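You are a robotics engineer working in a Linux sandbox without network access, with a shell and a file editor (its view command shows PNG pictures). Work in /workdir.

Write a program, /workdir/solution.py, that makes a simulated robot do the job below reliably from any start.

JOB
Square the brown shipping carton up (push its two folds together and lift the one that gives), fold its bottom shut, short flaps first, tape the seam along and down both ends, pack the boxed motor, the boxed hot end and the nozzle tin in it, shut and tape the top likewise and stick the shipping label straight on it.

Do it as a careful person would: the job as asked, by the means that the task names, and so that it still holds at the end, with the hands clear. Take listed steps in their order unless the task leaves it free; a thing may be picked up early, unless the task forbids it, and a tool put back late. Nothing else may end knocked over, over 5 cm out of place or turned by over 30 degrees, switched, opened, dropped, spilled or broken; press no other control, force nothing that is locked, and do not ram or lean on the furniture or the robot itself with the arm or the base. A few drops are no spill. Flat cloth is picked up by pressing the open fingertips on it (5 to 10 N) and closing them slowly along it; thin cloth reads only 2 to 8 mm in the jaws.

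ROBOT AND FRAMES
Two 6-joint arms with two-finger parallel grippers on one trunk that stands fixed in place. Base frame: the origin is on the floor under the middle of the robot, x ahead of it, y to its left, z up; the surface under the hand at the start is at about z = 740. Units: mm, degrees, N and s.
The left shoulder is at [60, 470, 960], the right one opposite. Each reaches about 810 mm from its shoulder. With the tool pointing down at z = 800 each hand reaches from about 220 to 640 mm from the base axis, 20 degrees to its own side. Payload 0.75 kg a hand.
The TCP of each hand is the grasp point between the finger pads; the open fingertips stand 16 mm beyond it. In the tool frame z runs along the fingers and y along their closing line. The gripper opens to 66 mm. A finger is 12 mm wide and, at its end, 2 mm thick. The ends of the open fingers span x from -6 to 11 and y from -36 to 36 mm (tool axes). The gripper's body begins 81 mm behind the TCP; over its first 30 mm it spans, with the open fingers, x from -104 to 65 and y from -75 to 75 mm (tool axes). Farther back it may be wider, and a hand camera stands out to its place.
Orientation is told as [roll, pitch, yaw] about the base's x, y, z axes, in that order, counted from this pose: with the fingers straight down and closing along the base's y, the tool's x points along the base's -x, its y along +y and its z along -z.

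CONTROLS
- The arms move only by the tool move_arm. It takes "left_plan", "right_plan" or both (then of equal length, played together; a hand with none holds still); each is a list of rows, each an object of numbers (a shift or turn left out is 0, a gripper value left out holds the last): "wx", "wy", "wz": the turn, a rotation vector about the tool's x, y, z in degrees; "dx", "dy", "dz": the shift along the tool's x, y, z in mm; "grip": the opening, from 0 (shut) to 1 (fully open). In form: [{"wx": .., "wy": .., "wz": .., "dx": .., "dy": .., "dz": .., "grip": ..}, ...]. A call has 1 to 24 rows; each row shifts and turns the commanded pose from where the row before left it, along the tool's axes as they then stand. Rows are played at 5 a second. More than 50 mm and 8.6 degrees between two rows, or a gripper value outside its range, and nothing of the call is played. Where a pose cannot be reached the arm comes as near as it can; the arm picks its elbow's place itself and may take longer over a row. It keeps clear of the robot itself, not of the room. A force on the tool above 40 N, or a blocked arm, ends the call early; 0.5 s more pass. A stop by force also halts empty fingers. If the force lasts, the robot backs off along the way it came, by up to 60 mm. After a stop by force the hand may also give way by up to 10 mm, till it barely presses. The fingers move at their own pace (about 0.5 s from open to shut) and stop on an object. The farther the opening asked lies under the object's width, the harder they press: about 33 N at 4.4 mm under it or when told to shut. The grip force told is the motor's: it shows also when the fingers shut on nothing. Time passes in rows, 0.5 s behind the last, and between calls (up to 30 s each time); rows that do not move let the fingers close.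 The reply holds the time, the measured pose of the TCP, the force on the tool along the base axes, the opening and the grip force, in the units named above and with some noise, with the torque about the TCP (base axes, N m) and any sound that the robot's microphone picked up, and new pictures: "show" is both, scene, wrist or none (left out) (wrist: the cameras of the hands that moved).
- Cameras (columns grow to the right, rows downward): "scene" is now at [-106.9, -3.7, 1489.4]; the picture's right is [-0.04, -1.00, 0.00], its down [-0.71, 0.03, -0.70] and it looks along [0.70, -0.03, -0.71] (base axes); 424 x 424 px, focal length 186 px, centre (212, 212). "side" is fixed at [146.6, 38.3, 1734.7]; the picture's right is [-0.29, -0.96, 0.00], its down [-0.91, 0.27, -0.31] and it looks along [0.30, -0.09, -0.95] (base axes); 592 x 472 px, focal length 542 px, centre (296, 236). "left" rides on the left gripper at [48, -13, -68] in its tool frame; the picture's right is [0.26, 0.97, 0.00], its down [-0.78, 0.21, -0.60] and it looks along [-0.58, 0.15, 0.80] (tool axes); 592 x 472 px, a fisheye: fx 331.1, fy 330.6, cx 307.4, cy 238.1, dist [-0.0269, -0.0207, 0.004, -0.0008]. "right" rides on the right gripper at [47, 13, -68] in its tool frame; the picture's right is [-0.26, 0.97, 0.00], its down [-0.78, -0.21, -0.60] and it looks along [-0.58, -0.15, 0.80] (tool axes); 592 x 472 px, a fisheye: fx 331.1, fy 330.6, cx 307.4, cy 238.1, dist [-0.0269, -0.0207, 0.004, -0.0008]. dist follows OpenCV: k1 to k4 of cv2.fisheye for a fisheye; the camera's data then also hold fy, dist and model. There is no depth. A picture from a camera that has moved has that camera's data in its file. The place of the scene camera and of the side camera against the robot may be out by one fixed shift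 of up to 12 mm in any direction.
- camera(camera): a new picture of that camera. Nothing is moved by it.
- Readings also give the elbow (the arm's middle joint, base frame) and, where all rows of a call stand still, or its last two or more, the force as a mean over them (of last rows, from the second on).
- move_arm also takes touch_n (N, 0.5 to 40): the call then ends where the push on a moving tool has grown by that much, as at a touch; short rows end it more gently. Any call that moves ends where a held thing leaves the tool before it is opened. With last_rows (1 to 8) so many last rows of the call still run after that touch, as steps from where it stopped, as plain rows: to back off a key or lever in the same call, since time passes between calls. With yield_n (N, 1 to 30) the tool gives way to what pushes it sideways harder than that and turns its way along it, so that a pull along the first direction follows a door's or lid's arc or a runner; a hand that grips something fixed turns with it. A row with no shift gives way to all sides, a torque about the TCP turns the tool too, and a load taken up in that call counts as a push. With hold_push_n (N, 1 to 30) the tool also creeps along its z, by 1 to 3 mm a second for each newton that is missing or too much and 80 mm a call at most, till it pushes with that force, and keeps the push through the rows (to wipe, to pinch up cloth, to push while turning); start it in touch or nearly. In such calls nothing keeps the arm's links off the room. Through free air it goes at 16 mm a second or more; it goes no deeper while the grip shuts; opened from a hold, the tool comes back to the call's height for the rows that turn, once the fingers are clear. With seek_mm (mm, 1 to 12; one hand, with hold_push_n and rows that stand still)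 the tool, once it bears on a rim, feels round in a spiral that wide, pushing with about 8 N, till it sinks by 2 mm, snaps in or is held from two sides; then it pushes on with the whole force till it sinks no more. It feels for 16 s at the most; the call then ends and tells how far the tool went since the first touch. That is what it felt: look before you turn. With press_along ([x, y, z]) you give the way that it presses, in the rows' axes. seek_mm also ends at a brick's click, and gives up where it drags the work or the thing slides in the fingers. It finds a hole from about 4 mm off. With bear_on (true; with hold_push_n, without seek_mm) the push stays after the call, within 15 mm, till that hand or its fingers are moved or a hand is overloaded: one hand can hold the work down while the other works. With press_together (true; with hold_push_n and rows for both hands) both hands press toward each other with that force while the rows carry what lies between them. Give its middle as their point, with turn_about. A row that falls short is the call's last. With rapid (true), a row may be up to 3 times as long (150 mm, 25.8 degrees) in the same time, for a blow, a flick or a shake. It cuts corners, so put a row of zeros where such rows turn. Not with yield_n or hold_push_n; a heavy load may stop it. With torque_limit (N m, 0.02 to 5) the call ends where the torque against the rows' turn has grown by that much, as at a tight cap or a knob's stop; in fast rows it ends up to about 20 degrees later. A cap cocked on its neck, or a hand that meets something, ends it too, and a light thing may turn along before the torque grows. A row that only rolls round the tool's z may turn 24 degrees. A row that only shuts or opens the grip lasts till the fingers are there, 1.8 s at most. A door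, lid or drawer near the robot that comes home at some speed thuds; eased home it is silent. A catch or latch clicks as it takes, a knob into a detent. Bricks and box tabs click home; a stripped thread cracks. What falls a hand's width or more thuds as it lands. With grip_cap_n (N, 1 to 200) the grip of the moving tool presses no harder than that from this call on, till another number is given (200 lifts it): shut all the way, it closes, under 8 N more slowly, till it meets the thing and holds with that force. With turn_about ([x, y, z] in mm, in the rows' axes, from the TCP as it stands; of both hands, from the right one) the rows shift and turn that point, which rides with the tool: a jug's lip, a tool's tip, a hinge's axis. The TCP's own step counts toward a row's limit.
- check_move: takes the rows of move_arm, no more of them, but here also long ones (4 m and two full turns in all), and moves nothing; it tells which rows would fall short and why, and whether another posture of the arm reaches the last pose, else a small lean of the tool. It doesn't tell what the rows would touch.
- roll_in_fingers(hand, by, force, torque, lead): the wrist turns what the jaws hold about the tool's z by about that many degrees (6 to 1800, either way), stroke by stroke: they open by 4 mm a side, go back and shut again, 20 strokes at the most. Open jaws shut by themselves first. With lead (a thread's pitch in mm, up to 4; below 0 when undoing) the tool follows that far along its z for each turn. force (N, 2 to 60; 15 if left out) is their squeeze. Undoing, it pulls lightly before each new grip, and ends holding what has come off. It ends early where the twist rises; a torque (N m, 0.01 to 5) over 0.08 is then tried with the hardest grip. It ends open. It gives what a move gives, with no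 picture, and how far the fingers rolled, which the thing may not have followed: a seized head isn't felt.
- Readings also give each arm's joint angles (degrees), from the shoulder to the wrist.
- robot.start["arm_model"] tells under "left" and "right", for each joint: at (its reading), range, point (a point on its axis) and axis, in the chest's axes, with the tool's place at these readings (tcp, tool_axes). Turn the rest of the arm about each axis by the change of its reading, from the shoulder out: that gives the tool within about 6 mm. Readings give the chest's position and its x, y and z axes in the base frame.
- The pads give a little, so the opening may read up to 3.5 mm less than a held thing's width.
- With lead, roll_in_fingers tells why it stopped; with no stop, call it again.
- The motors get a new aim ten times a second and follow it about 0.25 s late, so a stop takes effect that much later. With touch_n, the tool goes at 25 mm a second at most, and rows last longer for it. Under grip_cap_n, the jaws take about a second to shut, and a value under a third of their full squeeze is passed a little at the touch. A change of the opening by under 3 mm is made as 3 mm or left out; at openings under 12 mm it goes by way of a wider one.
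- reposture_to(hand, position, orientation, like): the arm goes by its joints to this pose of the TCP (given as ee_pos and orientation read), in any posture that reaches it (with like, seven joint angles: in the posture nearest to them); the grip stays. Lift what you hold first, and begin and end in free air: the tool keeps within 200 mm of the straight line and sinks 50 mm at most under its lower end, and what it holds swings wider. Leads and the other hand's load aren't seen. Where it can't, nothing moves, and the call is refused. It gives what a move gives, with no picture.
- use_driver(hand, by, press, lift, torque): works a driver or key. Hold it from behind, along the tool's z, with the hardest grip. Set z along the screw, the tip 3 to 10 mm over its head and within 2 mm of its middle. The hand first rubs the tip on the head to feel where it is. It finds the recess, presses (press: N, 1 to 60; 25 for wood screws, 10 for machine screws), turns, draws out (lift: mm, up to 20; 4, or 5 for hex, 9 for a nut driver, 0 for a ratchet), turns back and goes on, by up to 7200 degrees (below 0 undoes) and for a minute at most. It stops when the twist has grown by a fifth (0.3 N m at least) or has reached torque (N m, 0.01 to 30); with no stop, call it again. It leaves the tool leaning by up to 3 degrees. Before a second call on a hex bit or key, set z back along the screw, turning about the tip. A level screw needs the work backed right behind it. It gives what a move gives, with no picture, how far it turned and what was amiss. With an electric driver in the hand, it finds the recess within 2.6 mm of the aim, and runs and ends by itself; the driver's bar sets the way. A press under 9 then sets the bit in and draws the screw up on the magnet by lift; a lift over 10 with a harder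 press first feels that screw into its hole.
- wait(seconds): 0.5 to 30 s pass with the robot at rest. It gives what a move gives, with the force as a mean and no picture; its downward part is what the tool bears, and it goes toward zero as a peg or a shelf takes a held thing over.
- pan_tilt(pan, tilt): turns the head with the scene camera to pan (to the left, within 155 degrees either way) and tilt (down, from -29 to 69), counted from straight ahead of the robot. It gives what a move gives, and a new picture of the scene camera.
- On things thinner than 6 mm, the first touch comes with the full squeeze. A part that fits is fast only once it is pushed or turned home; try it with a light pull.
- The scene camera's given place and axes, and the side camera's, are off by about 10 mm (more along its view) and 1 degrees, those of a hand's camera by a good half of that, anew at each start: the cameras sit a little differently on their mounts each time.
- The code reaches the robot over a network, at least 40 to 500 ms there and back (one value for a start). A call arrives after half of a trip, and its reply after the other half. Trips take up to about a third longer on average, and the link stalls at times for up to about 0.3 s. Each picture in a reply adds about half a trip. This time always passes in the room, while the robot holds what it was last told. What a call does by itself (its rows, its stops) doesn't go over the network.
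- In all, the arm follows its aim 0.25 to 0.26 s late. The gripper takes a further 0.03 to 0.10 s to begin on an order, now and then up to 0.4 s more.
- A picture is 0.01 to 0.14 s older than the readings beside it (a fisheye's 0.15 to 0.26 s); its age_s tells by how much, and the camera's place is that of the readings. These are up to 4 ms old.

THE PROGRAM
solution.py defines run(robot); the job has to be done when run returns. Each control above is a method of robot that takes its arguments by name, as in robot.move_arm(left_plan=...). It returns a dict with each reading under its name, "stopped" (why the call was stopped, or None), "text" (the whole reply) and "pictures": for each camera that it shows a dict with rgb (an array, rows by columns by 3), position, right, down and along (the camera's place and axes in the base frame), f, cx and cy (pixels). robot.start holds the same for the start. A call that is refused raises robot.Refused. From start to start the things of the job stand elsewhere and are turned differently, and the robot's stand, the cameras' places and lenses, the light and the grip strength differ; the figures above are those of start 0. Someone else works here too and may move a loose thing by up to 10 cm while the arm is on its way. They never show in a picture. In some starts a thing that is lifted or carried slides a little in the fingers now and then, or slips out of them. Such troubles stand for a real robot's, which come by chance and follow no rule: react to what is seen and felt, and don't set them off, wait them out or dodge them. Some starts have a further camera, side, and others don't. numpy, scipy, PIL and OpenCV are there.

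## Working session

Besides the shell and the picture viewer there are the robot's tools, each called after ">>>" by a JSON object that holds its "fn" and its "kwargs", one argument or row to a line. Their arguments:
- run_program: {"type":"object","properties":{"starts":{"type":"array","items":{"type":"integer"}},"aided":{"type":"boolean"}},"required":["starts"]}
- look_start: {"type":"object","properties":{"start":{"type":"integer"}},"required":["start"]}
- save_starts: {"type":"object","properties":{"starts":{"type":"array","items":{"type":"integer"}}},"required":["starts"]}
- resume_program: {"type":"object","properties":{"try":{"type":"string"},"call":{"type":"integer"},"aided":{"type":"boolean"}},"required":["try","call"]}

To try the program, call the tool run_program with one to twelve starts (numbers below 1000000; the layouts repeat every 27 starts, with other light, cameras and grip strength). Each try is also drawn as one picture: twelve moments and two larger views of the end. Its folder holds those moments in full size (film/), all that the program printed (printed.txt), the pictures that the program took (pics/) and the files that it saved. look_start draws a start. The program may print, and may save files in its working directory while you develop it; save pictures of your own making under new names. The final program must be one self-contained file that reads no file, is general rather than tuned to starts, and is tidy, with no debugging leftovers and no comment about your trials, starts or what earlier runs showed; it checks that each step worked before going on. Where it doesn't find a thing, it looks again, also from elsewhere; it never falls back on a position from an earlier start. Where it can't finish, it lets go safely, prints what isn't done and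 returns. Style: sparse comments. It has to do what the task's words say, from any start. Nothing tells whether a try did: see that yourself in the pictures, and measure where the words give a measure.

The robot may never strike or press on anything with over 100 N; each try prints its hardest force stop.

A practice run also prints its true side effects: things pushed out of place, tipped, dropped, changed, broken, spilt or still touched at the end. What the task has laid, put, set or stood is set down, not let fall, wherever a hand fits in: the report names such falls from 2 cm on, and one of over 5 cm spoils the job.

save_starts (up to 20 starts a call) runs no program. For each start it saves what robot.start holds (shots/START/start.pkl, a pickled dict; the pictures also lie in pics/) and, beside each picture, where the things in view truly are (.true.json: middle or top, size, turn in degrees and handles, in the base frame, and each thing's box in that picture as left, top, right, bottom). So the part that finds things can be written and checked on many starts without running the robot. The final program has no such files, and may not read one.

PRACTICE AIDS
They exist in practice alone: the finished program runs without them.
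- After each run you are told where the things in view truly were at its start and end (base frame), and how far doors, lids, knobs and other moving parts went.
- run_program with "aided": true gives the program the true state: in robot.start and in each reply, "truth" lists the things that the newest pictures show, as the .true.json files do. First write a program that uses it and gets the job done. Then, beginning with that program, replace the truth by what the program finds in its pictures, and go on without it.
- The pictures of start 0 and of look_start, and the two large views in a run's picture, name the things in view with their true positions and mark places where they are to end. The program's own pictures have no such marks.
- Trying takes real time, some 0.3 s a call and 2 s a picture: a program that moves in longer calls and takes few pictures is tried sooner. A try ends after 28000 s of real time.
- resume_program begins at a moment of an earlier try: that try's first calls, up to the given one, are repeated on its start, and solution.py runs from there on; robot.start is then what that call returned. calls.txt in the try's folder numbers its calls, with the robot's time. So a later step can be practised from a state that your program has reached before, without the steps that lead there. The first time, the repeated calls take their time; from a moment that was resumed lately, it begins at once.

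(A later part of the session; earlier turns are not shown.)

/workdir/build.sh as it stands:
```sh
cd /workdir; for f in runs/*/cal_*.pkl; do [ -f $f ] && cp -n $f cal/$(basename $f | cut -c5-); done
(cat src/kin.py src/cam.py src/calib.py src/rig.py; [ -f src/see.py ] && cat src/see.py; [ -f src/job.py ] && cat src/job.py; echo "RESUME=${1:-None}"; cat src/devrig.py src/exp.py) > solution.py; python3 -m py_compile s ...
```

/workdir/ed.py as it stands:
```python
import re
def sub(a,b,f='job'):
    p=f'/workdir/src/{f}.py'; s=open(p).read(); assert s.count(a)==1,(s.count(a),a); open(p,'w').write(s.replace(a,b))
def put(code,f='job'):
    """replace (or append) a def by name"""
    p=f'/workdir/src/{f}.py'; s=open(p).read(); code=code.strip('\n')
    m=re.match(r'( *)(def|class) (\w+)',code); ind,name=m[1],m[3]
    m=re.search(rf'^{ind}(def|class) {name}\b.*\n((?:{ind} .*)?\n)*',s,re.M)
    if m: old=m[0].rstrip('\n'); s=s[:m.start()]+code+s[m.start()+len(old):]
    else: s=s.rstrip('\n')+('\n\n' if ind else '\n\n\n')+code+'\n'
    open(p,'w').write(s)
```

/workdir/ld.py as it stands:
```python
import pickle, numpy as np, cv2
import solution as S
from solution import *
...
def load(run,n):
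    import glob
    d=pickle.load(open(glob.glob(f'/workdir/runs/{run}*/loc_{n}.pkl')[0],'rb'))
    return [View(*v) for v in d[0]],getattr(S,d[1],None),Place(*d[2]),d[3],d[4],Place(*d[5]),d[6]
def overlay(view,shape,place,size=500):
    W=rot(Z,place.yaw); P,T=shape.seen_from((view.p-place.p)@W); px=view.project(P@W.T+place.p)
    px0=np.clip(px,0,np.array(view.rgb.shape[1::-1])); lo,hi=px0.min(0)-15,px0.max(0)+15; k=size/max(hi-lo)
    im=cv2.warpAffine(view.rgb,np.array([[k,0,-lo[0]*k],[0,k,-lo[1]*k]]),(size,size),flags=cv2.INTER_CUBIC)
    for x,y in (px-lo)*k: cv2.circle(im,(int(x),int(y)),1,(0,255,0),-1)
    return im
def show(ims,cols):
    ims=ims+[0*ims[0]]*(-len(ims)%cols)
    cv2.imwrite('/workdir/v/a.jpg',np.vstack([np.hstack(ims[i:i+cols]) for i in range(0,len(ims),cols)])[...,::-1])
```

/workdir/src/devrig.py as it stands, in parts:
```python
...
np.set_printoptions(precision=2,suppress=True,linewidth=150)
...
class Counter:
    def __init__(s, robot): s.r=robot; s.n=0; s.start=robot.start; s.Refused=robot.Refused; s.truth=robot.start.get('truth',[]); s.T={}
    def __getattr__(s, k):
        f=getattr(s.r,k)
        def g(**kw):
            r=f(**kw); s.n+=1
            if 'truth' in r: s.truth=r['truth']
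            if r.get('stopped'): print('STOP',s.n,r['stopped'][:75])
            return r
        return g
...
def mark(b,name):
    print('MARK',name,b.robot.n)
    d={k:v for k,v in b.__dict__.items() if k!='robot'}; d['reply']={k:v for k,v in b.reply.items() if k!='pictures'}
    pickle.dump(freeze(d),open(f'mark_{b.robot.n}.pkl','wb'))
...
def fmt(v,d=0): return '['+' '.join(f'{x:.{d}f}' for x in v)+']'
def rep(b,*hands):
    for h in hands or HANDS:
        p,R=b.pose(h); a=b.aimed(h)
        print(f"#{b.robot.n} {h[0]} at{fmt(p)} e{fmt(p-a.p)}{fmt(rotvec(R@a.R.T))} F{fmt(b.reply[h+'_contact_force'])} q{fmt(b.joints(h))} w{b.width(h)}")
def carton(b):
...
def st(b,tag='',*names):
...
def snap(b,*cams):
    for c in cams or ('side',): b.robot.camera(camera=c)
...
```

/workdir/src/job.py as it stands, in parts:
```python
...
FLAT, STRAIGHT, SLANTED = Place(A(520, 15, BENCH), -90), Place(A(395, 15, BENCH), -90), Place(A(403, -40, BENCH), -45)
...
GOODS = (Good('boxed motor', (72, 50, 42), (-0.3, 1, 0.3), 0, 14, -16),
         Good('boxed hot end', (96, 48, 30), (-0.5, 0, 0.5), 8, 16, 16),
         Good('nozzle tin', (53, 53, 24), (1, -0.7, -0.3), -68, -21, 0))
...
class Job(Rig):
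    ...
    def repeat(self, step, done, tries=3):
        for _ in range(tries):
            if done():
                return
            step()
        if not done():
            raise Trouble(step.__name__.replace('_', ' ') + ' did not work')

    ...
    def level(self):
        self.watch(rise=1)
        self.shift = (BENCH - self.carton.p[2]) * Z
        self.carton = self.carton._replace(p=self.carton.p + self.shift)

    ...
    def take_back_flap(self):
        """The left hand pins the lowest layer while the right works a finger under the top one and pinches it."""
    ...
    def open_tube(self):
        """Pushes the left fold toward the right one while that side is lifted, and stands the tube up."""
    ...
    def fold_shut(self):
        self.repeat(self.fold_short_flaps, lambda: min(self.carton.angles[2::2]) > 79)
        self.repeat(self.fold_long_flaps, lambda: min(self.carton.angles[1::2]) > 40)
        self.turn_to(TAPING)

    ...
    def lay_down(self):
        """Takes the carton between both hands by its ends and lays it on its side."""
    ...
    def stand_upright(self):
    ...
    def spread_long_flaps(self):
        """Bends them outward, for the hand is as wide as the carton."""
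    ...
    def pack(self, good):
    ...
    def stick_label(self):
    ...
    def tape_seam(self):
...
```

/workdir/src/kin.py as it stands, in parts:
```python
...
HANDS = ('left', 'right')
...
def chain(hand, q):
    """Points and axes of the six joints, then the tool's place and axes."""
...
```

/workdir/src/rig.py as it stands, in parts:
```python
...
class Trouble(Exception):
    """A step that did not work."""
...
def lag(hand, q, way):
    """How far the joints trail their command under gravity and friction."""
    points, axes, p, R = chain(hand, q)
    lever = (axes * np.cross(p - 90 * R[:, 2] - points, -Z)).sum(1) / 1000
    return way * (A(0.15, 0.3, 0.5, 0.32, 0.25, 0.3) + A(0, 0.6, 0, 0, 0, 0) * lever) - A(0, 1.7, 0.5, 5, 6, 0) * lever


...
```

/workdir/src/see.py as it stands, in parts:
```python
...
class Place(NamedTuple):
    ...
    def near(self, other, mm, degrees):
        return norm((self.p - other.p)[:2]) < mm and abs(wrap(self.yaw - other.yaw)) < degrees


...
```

```bash
cd /workdir && cat > /tmp/e.py <<'E'
from ed import *
sub("class Counter:","""_print=print
def print(*a,**k):
    if 'dry' in os.getcwd() or (a and str(a[0])[:4] in('FAIL','cpu','Not ','The ')): _print(*[str(x)[:130] for x in a],**k)
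    with open('log.txt','a') as f: _print(*a,**k,file=f)
class Counter:""",'devrig')
E
./py /tmp/e.py; sed -i 's/^locate=S._locate/locate=S._locate; print=S._print/' ld.py; cat > src/exp.py <<'E'
def exp(b):
    b.level(); b.repeat(b.slide_flat,lambda:b.carton.near(FLAT,15,5)); mark(b,'flat')
    ok=b.take_back_flap(); rep(b); st(b); mark(b,'pinched')
    if not ok and 'dry' not in os.getcwd(): snap(b,'scene','right','left'); raise Trouble('pinch')
    b.open_tube(); mark(b,'stood')
    b.repeat(b.push_folds_together,lambda:b.carton.angles[0]>72,2); mark(b,'square')
    b.fold_shut(); mark(b,'shut')
    b.tape_seam(); mark(b,'taped')
    b.lay_down(); mark(b,'lying')
    b.stand_upright(); mark(b,'upright')
    b.spread_long_flaps()
    for g in GOODS: b.pack(g); st(b,'',g.name)
    mark(b,'packed')
    b.fold_shut(); mark(b,'shut')
    b.tape_seam(); mark(b,'taped')
    print(b.stick_label())
E
cp src/exp.py src/exp_all.py; sh build.sh; ./py dry.py
```

```text
WARN take_back_flap:809 left 1 [262 146 988] [58 24 113 -83 23 -162]
WARN take_back_flap:810 left 1 [246 154 943] [60 30 117 -112 28 -132]
WARN open_tube:839 right 10 [224 -120 841] [65 48 107 -121 72 69]
WARN turn_carton:887 right 1 [262 -222 1003] [51 14 127 36 12 -48]
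True
cpu 2
dry ok
```

>>> {"fn": "run_program", "kwargs": {
  "starts": [1,2,5,6,8,9],
  "aided": true
}}

```text
start 1: the program ran to its end; ended at 140 s after 56 calls; force stops 0; side effects: none; picture: runs/093_start1/film.png
truly, at the start (base frame, mm): boxed motor middle [514.0, 315.0, 775.0], turned -84.0 degrees; brown shipping carton inside top [369.0, 76.0, 818.0], turned -96.0 degrees; boxed hot end middle [422.0, 313.0, 769.0], turned -93.0 degrees; nozzle tin middle [332.0, 306.0, 766.0], turned -89.0 degrees; shipping label middle [439.0, -452.0, 829.0], turned -79.0 degrees; brown shipping carton back bottom flap middle [309.0, -68.0, 751.0], turned to 0.0 degrees (shut 90.0, open 0.0); brown shipping carton back wall middle [398.0, -78.0, 751.0], turned to 178.0 degrees (shut 90.0, open 0.0); brown shipping carton front bottom flap middle [325.0, 81.0, 742.0], turned to 0.0 degrees (shut 90.0, open 0.0); brown shipping carton back top flap middle [486.0, -87.0, 751.0], turned to 0.0 degrees (shut 90.0, open 0.0); brown shipping carton left bottom flap middle [332.0, 115.0, 748.0], turned to 0.0 degrees (shut 90.0, open 0.0); brown shipping carton left wall middle [417.0, 106.0, 748.0], turned to 2.0 degrees (shut 90.0, open 0.0); brown shipping carton front top flap middle [502.0, 62.0, 742.0], turned to 0.0 degrees (shut 90.0, open 0.0); brown shipping carton left top flap middle [501.0, 98.0, 748.0], turned to 0.0 degrees (shut 90.0, open 0.0); red tape gun middle [471.0, -294.0, 783.0], turned 13.0 degrees; order board middle [424.0, 313.0, 747.0], turned -89.0 degrees; packing tool board middle [490.0, -373.0, 747.0], turned -79.0 degrees
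truly, at the end (base frame, mm): boxed motor middle [513.0, 315.0, 775.0], turned -83.0 degrees; brown shipping carton inside top [513.0, 74.0, 818.0], turned -85.0 degrees; boxed hot end middle [421.0, 313.0, 769.0], turned -92.0 degrees; nozzle tin middle [332.0, 307.0, 766.0], turned -88.0 degrees; shipping label middle [439.0, -452.0, 829.0], turned -79.0 degrees; brown shipping carton left bottom flap middle [470.0, 105.0, 749.0], turned to -0.4 degrees (shut 90.0, open 0.0); brown shipping carton left wall middle [555.0, 113.0, 748.0], turned to 2.0 degrees (shut 90.0, open 0.0); brown shipping carton front bottom flap middle [469.0, 70.0, 742.0], turned to 0.8 degrees (shut 90.0, open 0.0); brown shipping carton left top flap middle [639.0, 120.0, 749.0], turned to -0.8 degrees (shut 90.0, open 0.0); brown shipping carton back bottom flap middle [482.0, -79.0, 755.0], turned to -6.3 degrees (shut 90.0, open 0.0); brown shipping carton right bottom flap middle [489.0, -114.0, 745.0], turned to 1.1 degrees (shut 90.0, open 0.0); order board middle [423.0, 313.0, 747.0], turned -88.0 degrees; brown shipping carton front top flap middle [646.0, 85.0, 742.0], turned to 0.9 degrees (shut 90.0, open 0.0); brown shipping carton back wall middle [570.0, -72.0, 751.0], turned to 178.0 degrees (shut 90.0, open 0.0); red tape gun middle [471.0, -294.0, 783.0], turned 13.0 degrees; brown shipping carton back top flap middle [659.0, -64.0, 752.0], turned to -1.2 degrees (shut 90.0, open 0.0)
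truly, parts that move: brown shipping carton back bottom flap turns from 90 (shut) to 0 (open) degrees: 0 at the start, -20.2 to 0 on the way, -6.3 at the end; brown shipping carton back wall turns from 90 (shut) to 0 (open) degrees: 178 at the start, 178 to 178 on the way, 178 at the end; brown shipping carton front bottom flap turns from 90 (shut) to 0 (open) degrees: 0 at the start, -6.3 to 0.8 on the way, 0.8 at the end; brown shipping carton back top flap turns from 90 (shut) to 0 (open) degrees: 0 at the start, -1.2 to 0 on the way, -1.2 at the end; brown shipping carton left bottom flap turns from 90 (shut) to 0 (open) degrees: 0 at the start, -0.4 to 6.4 on the way, -0.4 at the end; brown shipping carton left wall turns from 90 (shut) to 0 (open) degrees: 2 at the start, 2 to 2 on the way, 2 at the end; brown shipping carton front top flap turns from 90 (shut) to 0 (open) degrees: 0 at the start, 0 to 1.3 on the way, 0.9 at the end; brown shipping carton left top flap turns from 90 (shut) to 0 (open) degrees: 0 at the start, -1.2 to 0 on the way, -0.8 at the end
FAIL Trouble('an arm was stopped in row 9 (right hand): the held thing left the tool; the commanded pose is now the measured one') ['exp:1275', 'open_tube:840', 'move:405', 'go:381', 'play:1250', 'play:363']
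cpu 20

start 2: the program ran to its end; ended at 204 s after 76 calls; force stops 0; side effects: carton front bottom is still touched; picture: runs/093_start2/film.png
truly, at the start (base frame, mm): brown shipping carton middle [457.0, 70.0, 742.0], turned -94.0 degrees; boxed motor middle [539.0, 323.0, 775.0], turned -107.0 degrees; brown shipping carton inside top [412.0, 74.0, 818.0], turned -94.0 degrees; boxed hot end middle [454.0, 357.0, 769.0], turned -116.0 degrees; nozzle tin middle [369.0, 387.0, 766.0], turned -112.0 degrees; shipping label middle [385.0, -443.0, 829.0], turned -91.0 degrees; brown shipping carton back bottom flap middle [356.0, -73.0, 751.0], turned to 0.0 degrees (shut 90.0, open 0.0); brown shipping carton back wall middle [445.0, -79.0, 751.0], turned to 178.0 degrees (shut 90.0, open 0.0); brown shipping carton front bottom flap middle [368.0, 77.0, 742.0], turned to 0.0 degrees (shut 90.0, open 0.0); brown shipping carton left bottom flap middle [375.0, 112.0, 748.0], turned to 0.0 degrees (shut 90.0, open 0.0); brown shipping carton back top flap middle [534.0, -86.0, 751.0], turned to 0.0 degrees (shut 90.0, open 0.0); brown shipping carton left wall middle [459.0, 105.0, 748.0], turned to 2.0 degrees (shut 90.0, open 0.0); red tape gun middle [450.0, -295.0, 783.0], turned 1.0 degrees; brown shipping carton front top flap middle [545.0, 63.0, 742.0], turned to 0.0 degrees (shut 90.0, open 0.0); brown shipping carton left top flap middle [544.0, 99.0, 748.0], turned to 0.0 degrees (shut 90.0, open 0.0); order board middle [456.0, 356.0, 747.0], turned -112.0 degrees
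truly, at the end (base frame, mm): brown shipping carton middle [286.0, 103.0, 789.0], turned -86.0 degrees; boxed motor middle [536.0, 334.0, 775.0], turned -106.0 degrees; brown shipping carton inside top [272.0, 99.0, 877.0], turned -86.0 degrees; boxed hot end middle [450.0, 366.0, 769.0], turned -115.0 degrees; nozzle tin middle [365.0, 393.0, 766.0], turned -110.0 degrees; shipping label middle [385.0, -443.0, 829.0], turned -91.0 degrees; brown shipping carton left bottom flap middle [209.0, 131.0, 832.0], turned to -7.8 degrees (shut 90.0, open 0.0); brown shipping carton front bottom flap middle [203.0, 96.0, 822.0], turned to 1.8 degrees (shut 90.0, open 0.0); brown shipping carton left wall middle [285.0, 138.0, 796.0], turned to 2.0 degrees (shut 90.0, open 0.0); brown shipping carton right bottom flap middle [221.0, -88.0, 817.0], turned to 0.9 degrees (shut 90.0, open 0.0); brown shipping carton back bottom flap middle [218.0, -54.0, 828.0], turned to -5.1 degrees (shut 90.0, open 0.0); brown shipping carton back wall middle [300.0, -47.0, 793.0], turned to 178.0 degrees (shut 90.0, open 0.0); brown shipping carton right wall middle [300.0, -82.0, 786.0], turned to 2.0 degrees (shut 90.0, open 0.0); brown shipping carton left top flap middle [365.0, 144.0, 766.0], turned to -1.3 degrees (shut 90.0, open 0.0); brown shipping carton front top flap middle [368.0, 110.0, 758.0], turned to 1.5 degrees (shut 90.0, open 0.0); brown shipping carton back top flap middle [382.0, -40.0, 761.0], turned to -0.6 degrees (shut 90.0, open 0.0)
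truly, parts that move: brown shipping carton back bottom flap turns from 90 (shut) to 0 (open) degrees: 0 at the start, -17.6 to 0 on the way, -5.1 at the end; brown shipping carton back wall turns from 90 (shut) to 0 (open) degrees: 178 at the start, 169.6 to 178 on the way, 178 at the end; brown shipping carton front bottom flap turns from 90 (shut) to 0 (open) degrees: 0 at the start, -6.2 to 2.7 on the way, 1.8 at the end; brown shipping carton left bottom flap turns from 90 (shut) to 0 (open) degrees: 0 at the start, -10.2 to 6.3 on the way, -7.8 at the end; brown shipping carton back top flap turns from 90 (shut) to 0 (open) degrees: 0 at the start, -0.8 to 0 on the way, -0.6 at the end; brown shipping carton left wall turns from 90 (shut) to 0 (open) degrees: 2 at the start, 2 to 10.4 on the way, 2 at the end; brown shipping carton front top flap turns from 90 (shut) to 0 (open) degrees: 0 at the start, -0.2 to 1.6 on the way, 1.5 at the end; brown shipping carton left top flap turns from 90 (shut) to 0 (open) degrees: 0 at the start, -1.4 to 0 on the way, -1.3 at the end
FAIL Trouble('the carton was not found') ['exp:1275', 'open_tube:855', 'watch:741', 'find:737']
cpu 32

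start 5: the program ran to its end; ended at 544 s after 211 calls; force stops 0; side effects: none; picture: runs/093_start5/film.png
truly, at the start (base frame, mm): boxed motor middle [531.0, 355.0, 775.0], turned -70.0 degrees; brown shipping carton inside top [424.0, 67.0, 818.0], turned -102.0 degrees; boxed hot end middle [442.0, 332.0, 769.0], turned -79.0 degrees; nozzle tin middle [356.0, 305.0, 766.0], turned -75.0 degrees; shipping label middle [424.0, -455.0, 829.0], turned -88.0 degrees; brown shipping carton back bottom flap middle [349.0, -71.0, 751.0], turned to 0.0 degrees (shut 90.0, open 0.0); brown shipping carton back wall middle [436.0, -89.0, 751.0], turned to 178.0 degrees (shut 90.0, open 0.0); brown shipping carton front bottom flap middle [380.0, 76.0, 742.0], turned to 0.0 degrees (shut 90.0, open 0.0); brown shipping carton left bottom flap middle [391.0, 110.0, 748.0], turned to 0.0 degrees (shut 90.0, open 0.0); brown shipping carton back top flap middle [523.0, -107.0, 751.0], turned to 0.0 degrees (shut 90.0, open 0.0); brown shipping carton left wall middle [474.0, 92.0, 748.0], turned to 2.0 degrees (shut 90.0, open 0.0); order board middle [444.0, 332.0, 747.0], turned -75.0 degrees; brown shipping carton front top flap middle [554.0, 40.0, 742.0], turned to 0.0 degrees (shut 90.0, open 0.0); brown shipping carton left top flap middle [558.0, 75.0, 748.0], turned to 0.0 degrees (shut 90.0, open 0.0); red tape gun middle [480.0, -303.0, 783.0], turned 4.0 degrees; packing tool board middle [486.0, -384.0, 747.0], turned -88.0 degrees
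truly, at the end (base frame, mm): brown shipping carton middle [490.0, 8.0, 782.0], turned -92.0 degrees; boxed motor middle [531.0, 355.0, 775.0], turned -70.0 degrees; boxed hot end middle [442.0, 332.0, 769.0], turned -79.0 degrees; nozzle tin middle [356.0, 305.0, 766.0], turned -75.0 degrees; shipping label middle [424.0, -455.0, 829.0], turned -88.0 degrees; brown shipping carton back top flap middle [421.0, 10.0, 945.0], turned to 1.1 degrees (shut 90.0, open 0.0); brown shipping carton back wall middle [367.0, 12.0, 874.0], turned to 90.7 degrees (shut 90.0, open 0.0); brown shipping carton left top flap middle [484.0, 121.0, 896.0], turned to -1.2 degrees (shut 90.0, open 0.0); brown shipping carton left wall middle [433.0, 122.0, 828.0], turned to 89.3 degrees (shut 90.0, open 0.0); brown shipping carton right top flap middle [475.0, -103.0, 896.0], turned to 0.5 degrees (shut 90.0, open 0.0); brown shipping carton back bottom flap middle [347.0, 13.0, 797.0], turned to 52.1 degrees (shut 90.0, open 0.0); brown shipping carton left bottom flap middle [403.0, 85.0, 789.0], turned to 87.7 degrees (shut 90.0, open 0.0); brown shipping carton right wall middle [424.0, -101.0, 828.0], turned to 89.3 degrees (shut 90.0, open 0.0); brown shipping carton front top flap middle [543.0, 6.0, 854.0], turned to 0.9 degrees (shut 90.0, open 0.0); brown shipping carton front bottom flap middle [422.0, 11.0, 742.0], turned to 53.3 degrees (shut 90.0, open 0.0)
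truly, parts that move: brown shipping carton back bottom flap turns from 90 (shut) to 0 (open) degrees: 0 at the start, -11.1 to 90.3 on the way, 52.1 at the end; brown shipping carton back wall turns from 90 (shut) to 0 (open) degrees: 178 at the start, 45 to 178 on the way, 90.7 at the end; brown shipping carton front bottom flap turns from 90 (shut) to 0 (open) degrees: 0 at the start, -4.5 to 90.3 on the way, 53.3 at the end; brown shipping carton left bottom flap turns from 90 (shut) to 0 (open) degrees: 0 at the start, -1.2 to 155.9 on the way, 87.7 at the end; brown shipping carton back top flap turns from 90 (shut) to 0 (open) degrees: 0 at the start, -1.6 to 1.8 on the way, 1.1 at the end; brown shipping carton left wall turns from 90 (shut) to 0 (open) degrees: 2 at the start, 2 to 135 on the way, 89.3 at the end; brown shipping carton front top flap turns from 90 (shut) to 0 (open) degrees: 0 at the start, -2.1 to 5.8 on the way, 0.9 at the end; brown shipping carton left top flap turns from 90 (shut) to 0 (open) degrees: 0 at the start, -1.3 to 0 on the way, -1.2 at the end
FAIL Trouble('the carton was not found') ['exp:1280', 'stand_upright:1059', 'watch_standing:745', 'watch:741', 'find:737']
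cpu 96

start 6: the program ran to its end; ended at 558 s after 250 calls; force stops 1, the hardest at 40 N; side effects: ct motor is still touched; carton back top is still touched; picture: runs/093_start6/film.png
truly, at the start (base frame, mm): boxed motor middle [518.0, 357.0, 775.0], turned -86.0 degrees; brown shipping carton inside top [369.0, 89.0, 818.0], turned -85.0 degrees; boxed hot end middle [426.0, 358.0, 769.0], turned -95.0 degrees; nozzle tin middle [336.0, 355.0, 766.0], turned -91.0 degrees; shipping label middle [391.0, -400.0, 829.0], turned -92.0 degrees; brown shipping carton back bottom flap middle [337.0, -64.0, 751.0], turned to 0.0 degrees (shut 90.0, open 0.0); brown shipping carton back wall middle [426.0, -56.0, 751.0], turned to 178.0 degrees (shut 90.0, open 0.0); brown shipping carton front bottom flap middle [325.0, 86.0, 742.0], turned to 0.0 degrees (shut 90.0, open 0.0); brown shipping carton left bottom flap middle [326.0, 121.0, 748.0], turned to 0.0 degrees (shut 90.0, open 0.0); brown shipping carton left wall middle [410.0, 128.0, 748.0], turned to 2.0 degrees (shut 90.0, open 0.0); brown shipping carton back top flap middle [514.0, -49.0, 751.0], turned to 0.0 degrees (shut 90.0, open 0.0); brown shipping carton front top flap middle [502.0, 100.0, 742.0], turned to 0.0 degrees (shut 90.0, open 0.0); brown shipping carton left top flap middle [495.0, 135.0, 748.0], turned to 0.0 degrees (shut 90.0, open 0.0); red tape gun middle [459.0, -253.0, 783.0], turned 0.0 degrees; order board middle [428.0, 358.0, 747.0], turned -91.0 degrees; packing tool board middle [458.0, -334.0, 747.0], turned -92.0 degrees
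truly, at the end (base frame, mm): brown shipping carton middle [362.0, 83.0, 796.0], turned -53.0 degrees; boxed motor middle [271.0, 2.0, 824.0], turned -54.0 degrees; brown shipping carton inside top [303.0, 37.0, 749.0], turned -53.0 degrees; boxed hot end middle [426.0, 358.0, 769.0], turned -95.0 degrees; nozzle tin middle [336.0, 355.0, 766.0], turned -91.0 degrees; shipping label middle [391.0, -400.0, 829.0], turned -92.0 degrees; brown shipping carton back wall middle [244.0, -14.0, 792.0], turned to 92.6 degrees (shut 90.0, open 0.0); brown shipping carton back top flap middle [240.0, -14.0, 881.0], turned to 0.0 degrees (shut 90.0, open 0.0); brown shipping carton back bottom flap middle [276.0, 9.0, 742.0], turned to 90.2 degrees (shut 90.0, open 0.0); brown shipping carton right top flap middle [367.0, -55.0, 881.0], turned to 0.4 degrees (shut 90.0, open 0.0); brown shipping carton right bottom flap middle [348.0, -25.0, 749.0], turned to 89.9 degrees (shut 90.0, open 0.0); brown shipping carton right wall middle [370.0, -55.0, 796.0], turned to 87.4 degrees (shut 90.0, open 0.0); brown shipping carton front bottom flap middle [334.0, 60.0, 744.0], turned to 90.2 degrees (shut 90.0, open 0.0); brown shipping carton front top flap middle [360.0, 84.0, 885.0], turned to -1.4 degrees (shut 90.0, open 0.0); brown shipping carton left bottom flap middle [262.0, 94.0, 745.0], turned to 89.9 degrees (shut 90.0, open 0.0); brown shipping carton left top flap middle [232.0, 124.0, 876.0], turned to -1.1 degrees (shut 90.0, open 0.0)
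truly, parts that move: brown shipping carton back bottom flap turns from 90 (shut) to 0 (open) degrees: 0 at the start, -11.4 to 90.3 on the way, 90.2 at the end; brown shipping carton back wall turns from 90 (shut) to 0 (open) degrees: 178 at the start, 45 to 178 on the way, 92.6 at the end; brown shipping carton front bottom flap turns from 90 (shut) to 0 (open) degrees: 0 at the start, -4.5 to 90.3 on the way, 90.2 at the end; brown shipping carton left bottom flap turns from 90 (shut) to 0 (open) degrees: 0 at the start, -0.6 to 155.4 on the way, 89.9 at the end; brown shipping carton left wall turns from 90 (shut) to 0 (open) degrees: 2 at the start, 2 to 135 on the way, 87.4 at the end; brown shipping carton back top flap turns from 90 (shut) to 0 (open) degrees: 0 at the start, -4.2 to 2.4 on the way, 0 at the end; brown shipping carton front top flap turns from 90 (shut) to 0 (open) degrees: 0 at the start, -1.8 to 1.3 on the way, -1.4 at the end; brown shipping carton left top flap turns from 90 (shut) to 0 (open) degrees: 0 at the start, -1.3 to 0 on the way, -1.1 at the end
FAIL Trouble('an arm was stopped in row 10 (left hand): the force on the tool passed its limit at 40 N (the readings are from after the ['exp:1282', 'pack:1092', 'move:405', 'go:381', 'play:1250', 'play:363']
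cpu 98

start 8: the program ran to its end; ended at 176 s after 72 calls; force stops 0; side effects: carton back bottom is still touched; carton front bottom is still touched; picture: runs/093_start8/film.png
truly, at the start (base frame, mm): brown shipping carton middle [424.0, 63.0, 742.0], turned -89.0 degrees; boxed motor middle [571.0, 329.0, 775.0], turned -93.0 degrees; brown shipping carton inside top [379.0, 62.0, 818.0], turned -89.0 degrees; boxed hot end middle [480.0, 343.0, 769.0], turned -102.0 degrees; nozzle tin middle [390.0, 352.0, 766.0], turned -98.0 degrees; shipping label middle [432.0, -454.0, 829.0], turned -81.0 degrees; brown shipping carton back bottom flap middle [337.0, -89.0, 751.0], turned to 0.0 degrees (shut 90.0, open 0.0); brown shipping carton back wall middle [426.0, -87.0, 751.0], turned to 178.0 degrees (shut 90.0, open 0.0); brown shipping carton front bottom flap middle [335.0, 61.0, 742.0], turned to 0.0 degrees (shut 90.0, open 0.0); brown shipping carton left bottom flap middle [338.0, 96.0, 748.0], turned to 0.0 degrees (shut 90.0, open 0.0); brown shipping carton back top flap middle [515.0, -86.0, 751.0], turned to 0.0 degrees (shut 90.0, open 0.0); brown shipping carton left wall middle [423.0, 98.0, 748.0], turned to 2.0 degrees (shut 90.0, open 0.0); brown shipping carton front top flap middle [513.0, 64.0, 742.0], turned to 0.0 degrees (shut 90.0, open 0.0); brown shipping carton left top flap middle [508.0, 99.0, 748.0], turned to 0.0 degrees (shut 90.0, open 0.0); red tape gun middle [471.0, -297.0, 783.0], turned 11.0 degrees; order board middle [482.0, 342.0, 747.0], turned -98.0 degrees
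truly, at the end (base frame, mm): brown shipping carton middle [337.0, -34.0, 866.0], turned -89.0 degrees; boxed motor middle [571.0, 329.0, 775.0], turned -93.0 degrees; brown shipping carton inside top [414.0, -32.0, 911.0], turned -89.0 degrees; boxed hot end middle [480.0, 343.0, 769.0], turned -102.0 degrees; nozzle tin middle [390.0, 352.0, 766.0], turned -98.0 degrees; shipping label middle [432.0, -454.0, 829.0], turned -81.0 degrees; brown shipping carton back bottom flap middle [448.0, 71.0, 955.0], turned to 0.4 degrees (shut 90.0, open 0.0); brown shipping carton front bottom flap middle [338.0, -34.0, 955.0], turned to 0.6 degrees (shut 90.0, open 0.0); brown shipping carton right bottom flap middle [397.0, -93.0, 951.0], turned to -1.4 degrees (shut 90.0, open 0.0); brown shipping carton left bottom flap middle [389.0, 131.0, 951.0], turned to -1.4 degrees (shut 90.0, open 0.0); brown shipping carton back wall middle [448.0, 71.0, 866.0], turned to 47.0 degrees (shut 90.0, open 0.0); brown shipping carton right wall middle [396.0, -93.0, 866.0], turned to 133.0 degrees (shut 90.0, open 0.0); brown shipping carton left wall middle [389.0, 130.0, 866.0], turned to 133.0 degrees (shut 90.0, open 0.0); brown shipping carton back top flap middle [448.0, 71.0, 778.0], turned to 0.8 degrees (shut 90.0, open 0.0); brown shipping carton front top flap middle [338.0, -34.0, 778.0], turned to 1.1 degrees (shut 90.0, open 0.0); brown shipping carton right top flap middle [396.0, -92.0, 782.0], turned to 0.5 degrees (shut 90.0, open 0.0)
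truly, parts that move: brown shipping carton back bottom flap turns from 90 (shut) to 0 (open) degrees: 0 at the start, -11.5 to 1.2 on the way, 0.4 at the end; brown shipping carton back wall turns from 90 (shut) to 0 (open) degrees: 178 at the start, 46.8 to 178 on the way, 47 at the end; brown shipping carton front bottom flap turns from 90 (shut) to 0 (open) degrees: 0 at the start, -4.5 to 0.8 on the way, 0.6 at the end; brown shipping carton left bottom flap turns from 90 (shut) to 0 (open) degrees: 0 at the start, -2.1 to 0.4 on the way, -1.4 at the end; brown shipping carton back top flap turns from 90 (shut) to 0 (open) degrees: 0 at the start, -0.2 to 0.8 on the way, 0.8 at the end; brown shipping carton left wall turns from 90 (shut) to 0 (open) degrees: 2 at the start, 2 to 133.2 on the way, 133 at the end; brown shipping carton front top flap turns from 90 (shut) to 0 (open) degrees: 0 at the start, 0 to 1.3 on the way, 1.1 at the end; brown shipping carton left top flap turns from 90 (shut) to 0 (open) degrees: 0 at the start, -1.3 to 0 on the way, -1.3 at the end
FAIL Trouble('an arm was stopped in row 15 (left hand): the arm was blocked (arm near the other arm); the commanded pose is now the mea ['exp:1276', 'repeat:751', 'push_folds_together:868', 'both:728', 'go:381', 'play:1250', 'play:363']
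cpu 25

start 9: the program ran to its end; ended at 116 s after 51 calls; force stops 0; side effects: carton left bottom is still touched; picture: runs/093_start9/film.png
truly, at the start (base frame, mm): boxed motor middle [547.0, 327.0, 775.0], turned -80.0 degrees; brown shipping carton inside top [384.0, 54.0, 818.0], turned -85.0 degrees; boxed hot end middle [456.0, 318.0, 769.0], turned -89.0 degrees; nozzle tin middle [366.0, 306.0, 766.0], turned -85.0 degrees; shipping label middle [407.0, -447.0, 829.0], turned -92.0 degrees; brown shipping carton back bottom flap middle [354.0, -99.0, 751.0], turned to 0.0 degrees (shut 90.0, open 0.0); brown shipping carton front bottom flap middle [340.0, 50.0, 742.0], turned to 0.0 degrees (shut 90.0, open 0.0); brown shipping carton left bottom flap middle [341.0, 86.0, 748.0], turned to 0.0 degrees (shut 90.0, open 0.0); brown shipping carton back wall middle [442.0, -91.0, 751.0], turned to 178.0 degrees (shut 90.0, open 0.0); brown shipping carton left wall middle [425.0, 94.0, 748.0], turned to 2.0 degrees (shut 90.0, open 0.0); order board middle [458.0, 318.0, 747.0], turned -85.0 degrees; brown shipping carton back top flap middle [531.0, -82.0, 751.0], turned to 0.0 degrees (shut 90.0, open 0.0); brown shipping carton left top flap middle [510.0, 101.0, 748.0], turned to 0.0 degrees (shut 90.0, open 0.0); brown shipping carton front top flap middle [517.0, 67.0, 742.0], turned to 0.0 degrees (shut 90.0, open 0.0); red tape gun middle [473.0, -300.0, 783.0], turned 0.0 degrees
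truly, at the end (base frame, mm): brown shipping carton middle [529.0, 80.0, 742.0], turned -87.0 degrees; boxed motor middle [547.0, 327.0, 775.0], turned -80.0 degrees; brown shipping carton inside top [484.0, 77.0, 818.0], turned -87.0 degrees; boxed hot end middle [456.0, 318.0, 769.0], turned -89.0 degrees; nozzle tin middle [366.0, 306.0, 766.0], turned -85.0 degrees; shipping label middle [407.0, -447.0, 829.0], turned -92.0 degrees; brown shipping carton front bottom flap middle [440.0, 75.0, 742.0], turned to -0.0 degrees (shut 90.0, open 0.0); brown shipping carton back bottom flap middle [447.0, -74.0, 751.0], turned to -0.0 degrees (shut 90.0, open 0.0); brown shipping carton right bottom flap middle [453.0, -109.0, 744.0], turned to 0.0 degrees (shut 90.0, open 0.0); brown shipping carton left bottom flap middle [442.0, 111.0, 748.0], turned to 0.5 degrees (shut 90.0, open 0.0); brown shipping carton back wall middle [536.0, -70.0, 751.0], turned to 178.0 degrees (shut 90.0, open 0.0); brown shipping carton left wall middle [527.0, 115.0, 748.0], turned to 2.0 degrees (shut 90.0, open 0.0); brown shipping carton left top flap middle [612.0, 119.0, 748.0], turned to 0.0 degrees (shut 90.0, open 0.0); brown shipping carton back top flap middle [625.0, -66.0, 751.0], turned to 0.0 degrees (shut 90.0, open 0.0); brown shipping carton front top flap middle [617.0, 84.0, 742.0], turned to 0.4 degrees (shut 90.0, open 0.0); red tape gun middle [473.0, -300.0, 783.0], turned 0.0 degrees
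truly, parts that move: brown shipping carton back bottom flap turns from 90 (shut) to 0 (open) degrees: 0 at the start, -8.4 to 0 on the way, -0 at the end; brown shipping carton front bottom flap turns from 90 (shut) to 0 (open) degrees: 0 at the start, -2.2 to 0.1 on the way, -0 at the end; brown shipping carton left bottom flap turns from 90 (shut) to 0 (open) degrees: 0 at the start, 0 to 2.5 on the way, 0.5 at the end; brown shipping carton back wall turns from 90 (shut) to 0 (open) degrees: 178 at the start, 178 to 178 on the way, 178 at the end; brown shipping carton left wall turns from 90 (shut) to 0 (open) degrees: 2 at the start, 2 to 2.1 on the way, 2 at the end; brown shipping carton back top flap turns from 90 (shut) to 0 (open) degrees: 0 at the start, 0 to 0 on the way, 0 at the end; brown shipping carton left top flap turns from 90 (shut) to 0 (open) degrees: 0 at the start, 0 to 0 on the way, 0 at the end; brown shipping carton front top flap turns from 90 (shut) to 0 (open) degrees: 0 at the start, 0 to 0.4 on the way, 0.4 at the end
FAIL Trouble('pinch') ['exp:1274']
cpu 20
```

```bash
cd /workdir; for s in 1 2 9 8; do echo == $s; cut -c1-150 runs/093_start$s/log.txt | grep -v "^MARK\|^cpu\|^FAIL"; done; for s in 5 6; do echo == $s; cut -c1-150 runs/093_start$s/log.txt| grep -v "^cpu\|^FAIL"; done
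```

```text
== 1
#21 SEE lying [410 -1 740] -96 [2] m0.36 T   a=2 c[405 -3 746] l-96/-0 hz0.00
#30 SEE lying [517 16 740] -92 [2] m0.37 T   a=2 c[513 14 746] l-92/0 hz0.00
#49 l at[421 88 789] e[11 -7 19][-2 -2 0] F[-1 2 13] q[56 38 115 -138 38 -110] w64.3
#49 r at[410 -76 794] e[-5 5 0][1 0 1] F[-1 2 3] q[66 48 105 -113 62 66] w2.4
 T  bb=-19 fb=-6 lb=6 a=2 c[535 21 754] l-87/1 hz-0.04
STOP 56 stopped in row 9 (right hand): the held thing left the tool; the commanded 
== 2
#21 SEE lying [462 -4 743] -94 [2] m0.35 T   a=2 c[451 -5 746] l-95/-0 hz0.00
#30 SEE lying [518 14 740] -91 [2] m0.35 T   a=2 c[507 11 746] l-91/0 hz0.00
#50 l at[423 86 793] e[13 -4 21][-3 -2 1] F[-3 5 15] q[56 38 114 -134 38 -111] w64.1
#50 r at[415 -85 792] e[-4 0 -0][0 0 0] F[-5 -2 10] q[65 47 107 -116 62 67] w2.5
 T  bb=-18 fb=-6 lb=6 a=2 c[525 12 761] l-89/2 hz-0.00
#68 SEE upside_ [472 91 740] -98 [25 0 0 0 0] m0.08 T  bb=-5 fb=2 lb=-8 a=2 c[292 28 791] l-86/-2 hz-0.36
#72 SEE upside_ [273 128 740] -89 [59 0 0 0 0] m0.11 T  bb=-5 fb=2 lb=-8 a=2 c[293 28 791] l-86/-2 hz-0.36
#76 SEE upside_ [524 -11 740] -93 [25 0 0 0 0] m0.10 T  bb=-5 fb=2 lb=-8 a=2 c[293 28 791] l-86/-2 hz-0.36
== 9
#21 SEE lying [432 -16 741] -85 [2] m0.35 T   a=2 c[435 -16 746] l-85/-0 hz0.00
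#30 SEE lying [519 8 740] -89 [2] m0.35 T   a=2 c[523 8 746] l-88/0 hz0.00
#48 l at[415 72 789] e[7 -8 17][-2 -2 -0] F[-4 4 11] q[59 39 111 -128 38 -116] w64.6
#48 r at[424 -94 797] e[1 0 4][0 -1 0] F[1 -0 4] q[63 47 110 -121 62 70] w0.0
 T   a=2 c[532 5 746] l-87/-0 hz0.00
== 8
#21 SEE lying [423 -11 742] -89 [2] m0.41 T   a=2 c[425 -12 746] l-89/-0 hz0.00
#30 SEE lying [517 10 740] -89 [2] m0.36 T   a=2 c[520 9 746] l-90/0 hz0.00
#50 l at[408 77 780] e[2 -7 10][-1 -1 -0] F[-2 3 6] q[59 40 113 -130 38 -113] w65.2
#50 r at[419 -91 791] e[0 -0 1][1 0 -0] F[3 4 2] q[64 47 109 -119 62 69] w2.5
 T  bb=-12 fb=-4 a=10 c[538 11 759] l-86/0 hz-0.03
#68 SEE upside_ [363 -11 740] -87 [42 0 0 0 0] m0.33 T   a=43 c[366 -15 866] l-86/-0 hz-1.00
STOP 72 stopped in row 15 (left hand): the arm was blocked (arm near the other arm)
== 5
#21 SEE lying [448 -15 742] -101 [2] m0.36 T   a=2 c[452 -16 746] l-102/-0 hz0.00
#30 SEE lying [519 15 740] -91 [2] m0.36 T   a=2 c[522 13 746] l-92/0 hz0.00
MARK flat 30
#48 l at[415 86 782] e[4 -6 10][-1 -1 -0] F[-2 1 6] q[57 39 115 -135 38 -111] w65.6
#48 r at[420 -85 795] e[1 -2 3][1 -0 -0] F[4 2 1] q[64 48 106 -116 63 67] w2.5
 T  bb=-11 fb=-4 a=11 c[545 14 760] l-88/-0 hz-0.03
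MARK pinched 48
#66 SEE upside_ [364 -9 740] -88 [47 0 0 0 0] m0.37 T   a=47 c[368 -11 866] l-88/-0 hz-1.00
MARK stood 66
#77 SEE upside_ [396 16 740] -91 [84 0 0 0 0] m0.32 T   a=84 c[399 14 866] l-91/-0 hz-1.00
MARK square 77
#92 SEE upside_ [389 22 740] -94 [88 -2 95 -2 94] m0.34 T  lb=94 rb=95 a=87 c[394 21 866] l-95/-0 hz-1.00
#101 SEE upside_ [401 -39 740] -44 [87 -1 90 -1 89] m0.43 T  lb=89 rb=90 a=87 c[405 -39 866] l-45/-0 hz-1.00
#110 SEE upside_ [397 -42 740] -38 [88 48 90 49 89] m0.44 T  bb=48 fb=49 lb=90 rb=90 a=87 c[401 -43 866] l-38/-0 hz-1.00
MARK shut 110
#113 SEE gun_sha [387 -327 740] 5 [] m0.61
#120 SEE gun_sha [384 -328 739] 5 [] m0.79
#123 SEE gun_sha [390 -329 738] 6 [] m0.50
#131 SEE held_gu [-13 14 0] 5 [] m0.32
#165 SEE upside_ [426 63 740] -62 [90 90 90 90 90] m0.34 T  bb=53 fb=53 lb=87 rb=87 a=90 c[430 62 866] l-63/-0 hz-1.00
MARK taped 165
#174 SEE upside_ [395 12 740] -88 [88 54 87 53 110] m0.43 T  bb=53 fb=53 lb=89 rb=89 a=87 c[399 12 866] l-89/-0 hz-1.00
#186 SEE on_side [414 15 740] -90 [91] m0.43 T  bb=51 fb=52 lb=88 a=89 c[418 14 818] l-91/0 hz0.00
MARK lying 186
#203 SEE upright [332 -42 740] -90 [92 -2 51 98 -40] m0.20 T  bb=52 fb=53 lb=88 a=89 c[429 10 828] l-92/-0 hz0.80
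#207 SEE upright [408 6 740] -93 [89 66 3 86 -0] m0.19 T  bb=52 fb=53 lb=88 a=89 c[429 10 828] l-92/-0 hz0.80
#211 SEE upright [330 -116 740] -89 [83 -2 84 96 107] m0.19 T  bb=52 fb=53 lb=88 a=89 c[429 10 828] l-92/-0 hz0.80
MARK end 211
== 6
#21 SEE lying [419 24 740] -85 [2] m0.40 T   a=2 c[419 18 746] l-85/-0 hz0.00
#30 SEE lying [519 15 740] -90 [2] m0.42 T   a=2 c[519 8 746] l-90/-0 hz0.00
MARK flat 30
#47 l at[411 81 782] e[2 -8 10][-1 -1 -1] F[-2 1 6] q[58 39 114 -132 38 -112] w65.5
#47 r at[421 -86 795] e[1 -0 2][1 -0 -0] F[2 4 1] q[64 48 107 -118 62 68] w2.5
 T  bb=-11 fb=-4 a=11 c[538 11 760] l-87/0 hz-0.03
MARK pinched 47
#65 SEE upside_ [367 -9 740] -87 [46 0 0 0 0] m0.35 T   a=46 c[366 -13 866] l-87/0 hz-1.00
MARK stood 65
#76 SEE upside_ [392 21 740] -90 [84 0 0 0 0] m0.32 T   a=83 c[391 15 866] l-90/0 hz-1.00
MARK square 76
#92 SEE upside_ [386 21 740] -94 [87 -2 94 -3 93] m0.34 T  lb=94 rb=95 a=87 c[386 17 866] l-94/-0 hz-1.00
#101 SEE upside_ [398 -37 740] -43 [87 -1 93 -3 90] m0.41 T  lb=92 rb=94 a=87 c[397 -41 866] l-43/-0 hz-1.00
#113 SEE upside_ [393 -41 740] -32 [86 48 89 48 89] m0.39 T  bb=48 fb=48 lb=91 rb=90 a=87 c[392 -45 866] l-33/-0 hz-1.00
MARK shut 113
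#116 SEE gun_sha [368 -265 740] 0 [] m0.60
#122 SEE gun_sha [367 -267 741] 0 [] m0.78
#125 SEE gun_sha [368 -265 739] 1 [] m0.70
#133 SEE held_gu [-15 15 -1] -6 [] m0.32
#143 SEE held_gu [-17 13 1] 0 [] m0.37
#178 SEE upside_ [393 -40 740] -33 [87 90 90 90 90] m0.34 T  bb=90 fb=90 lb=90 rb=90 a=87 c[392 -45 866] l-33/-0 hz-1.00
MARK taped 178
#187 SEE upside_ [395 17 740] -80 [88 61 94 96 104] m0.42 T  bb=90 fb=90 lb=90 rb=90 a=87 c[394 12 866] l-81/-0 hz-1.00
#196 SEE upside_ [393 16 740] -87 [88 67 88 92 108] m0.42 T  bb=90 fb=90 lb=90 rb=90 a=87 c[392 11 866] l-87/-0 hz-1.00
#208 SEE on_side [414 16 740] -89 [92] m0.46 T  bb=90 fb=90 lb=90 a=87 c[414 12 818] l-90/-0 hz-0.00
MARK lying 208
#225 SEE upright [388 16 740] -90 [92 -1 2 -1 -0] m0.35 T  bb=90 lb=90 rb=90 a=87 c[387 12 792] l-90/0 hz1.00
MARK upright 225
#232 SEE upright [308 47 740] -55 [93 -1 2 -1 -0] m0.33 T  bb=90 fb=90 lb=90 a=87 c[308 44 792] l-55/-0 hz1.00
#235 SEE shape [515 362 754] -86 [] m0.59
#240 SEE shape [515 360 754] -86 [] m0.78
#243 SEE shape [515 360 754] -86 [] m0.80
STOP 250 stopped in row 10 (left hand): the force on the tool passed its limit at 40
MARK end 250
```

```bash
cd /workdir && cat > t40.py <<'E'
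from ld import *
import glob
np.set_printoptions(precision=2,suppress=True,linewidth=170)
def lever(h,q):
    points, axes, p, R = chain(h, q)
    return (axes * np.cross(p - 90 * R[:, 2] - points, -Z)).sum(1) / 1000
for f in sorted(glob.glob('runs/093*/log.pkl')):
    L=pickle.load(open(f,'rb'))
    for h in HANDS:
        D=[l for l in L if l[1]==h and l[0] in('survey',)]
        q=np.array([l[2] for l in D]); w=np.array([l[3] for l in D]); lv=np.array([lever(h,x) for x in q])
        miss=np.array([l[2]-l[5] for l in D]); tot=miss+np.array([lag(h,l[2],l[3])+l[4] for l in D])
        o=''
        for j in range(6):
            M=np.column_stack([w[:,j],lv[:,j]]) if 0<j<5 else w[:,j:j+1]
            c=np.linalg.lstsq(M,tot[:,j],rcond=None)[0]
            o+=f' |{fmt(c,2)} {np.sqrt((miss[:,j]**2).mean()):.2f}>{(tot[:,j]-M@c).std():.2f}'
        print(f[14],h[0],o)
E
./py t40.py
```

```text
1 l  |[0.14] 0.13>0.13 |[0.53 -1.93] 0.25>0.25 |[0.35 -1.60] 0.47>0.29 |[0.26 -1.17] 0.34>0.20 |[0.22 -2.29] 0.25>0.18 |[-0.06] 0.46>0.26
1 r  |[0.09] 0.22>0.21 |[0.65 -1.40] 0.26>0.25 |[0.49 -2.24] 0.61>0.33 |[0.21 -2.91] 0.30>0.22 |[0.31 -3.90] 0.29>0.25 |[0.10] 0.35>0.29
2 l  |[0.09] 0.15>0.12 |[0.63 -2.18] 0.31>0.20 |[0.33 -1.41] 0.47>0.33 |[0.10 -4.30] 0.27>0.10 |[0.30 -2.01] 0.29>0.17 |[0.09] 0.29>0.20
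2 r  |[-0.00] 0.19>0.11 |[0.55 -2.26] 0.32>0.21 |[0.24 -1.29] 0.51>0.36 |[0.07 -4.81] 0.34>0.21 |[0.10 -0.77] 0.35>0.24 |[0.16] 0.30>0.25
5 l  |[0.07] 0.14>0.11 |[0.64 -2.01] 0.26>0.21 |[0.38 -1.18] 0.31>0.20 |[0.22 -3.87] 0.18>0.11 |[0.21 -2.16] 0.22>0.12 |[0.13] 0.30>0.21
5 r  |[0.08] 0.12>0.10 |[0.56 -2.48] 0.41>0.26 |[0.25 -0.50] 0.41>0.32 |[-0.13 -6.95] 0.45>0.24 |[0.06 -1.29] 0.37>0.23 |[0.25] 0.33>0.33
6 l  |[0.14] 0.11>0.10 |[0.70 -1.79] 0.24>0.19 |[0.50 -1.64] 0.39>0.20 |[0.25 -3.50] 0.23>0.18 |[0.23 -1.15] 0.27>0.10 |[0.17] 0.28>0.25
6 r  |[0.13] 0.11>0.11 |[0.60 -2.28] 0.28>0.11 |[0.28 -0.94] 0.30>0.13 |[0.13 -3.30] 0.31>0.17 |[0.19 -1.93] 0.28>0.17 |[0.30] 0.37>0.34
8 l  |[0.03] 0.18>0.13 |[0.49 -2.01] 0.25>0.21 |[0.38 -1.15] 0.29>0.17 |[0.06 -5.71] 0.35>0.26 |[0.19 -1.85] 0.24>0.13 |[0.13] 0.42>0.31
8 r  |[0.15] 0.16>0.14 |[0.53 -2.02] 0.23>0.21 |[0.30 -1.00] 0.34>0.21 |[0.27 -4.58] 0.32>0.30 |[0.15 -1.60] 0.31>0.22 |[0.24] 0.44>0.44
9 l  |[0.05] 0.14>0.10 |[0.54 -2.05] 0.23>0.16 |[0.28 -1.04] 0.39>0.27 |[-0.02 -5.37] 0.43>0.28 |[0.05 -2.83] 0.29>0.17 |[0.17] 0.37>0.35
9 r  |[0.10] 0.14>0.13 |[0.61 -2.00] 0.24>0.19 |[0.44 -1.34] 0.30>0.15 |[0.16 -2.39] 0.34>0.21 |[0.07 -2.19] 0.24>0.10 |[0.24] 0.22>0.20
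```

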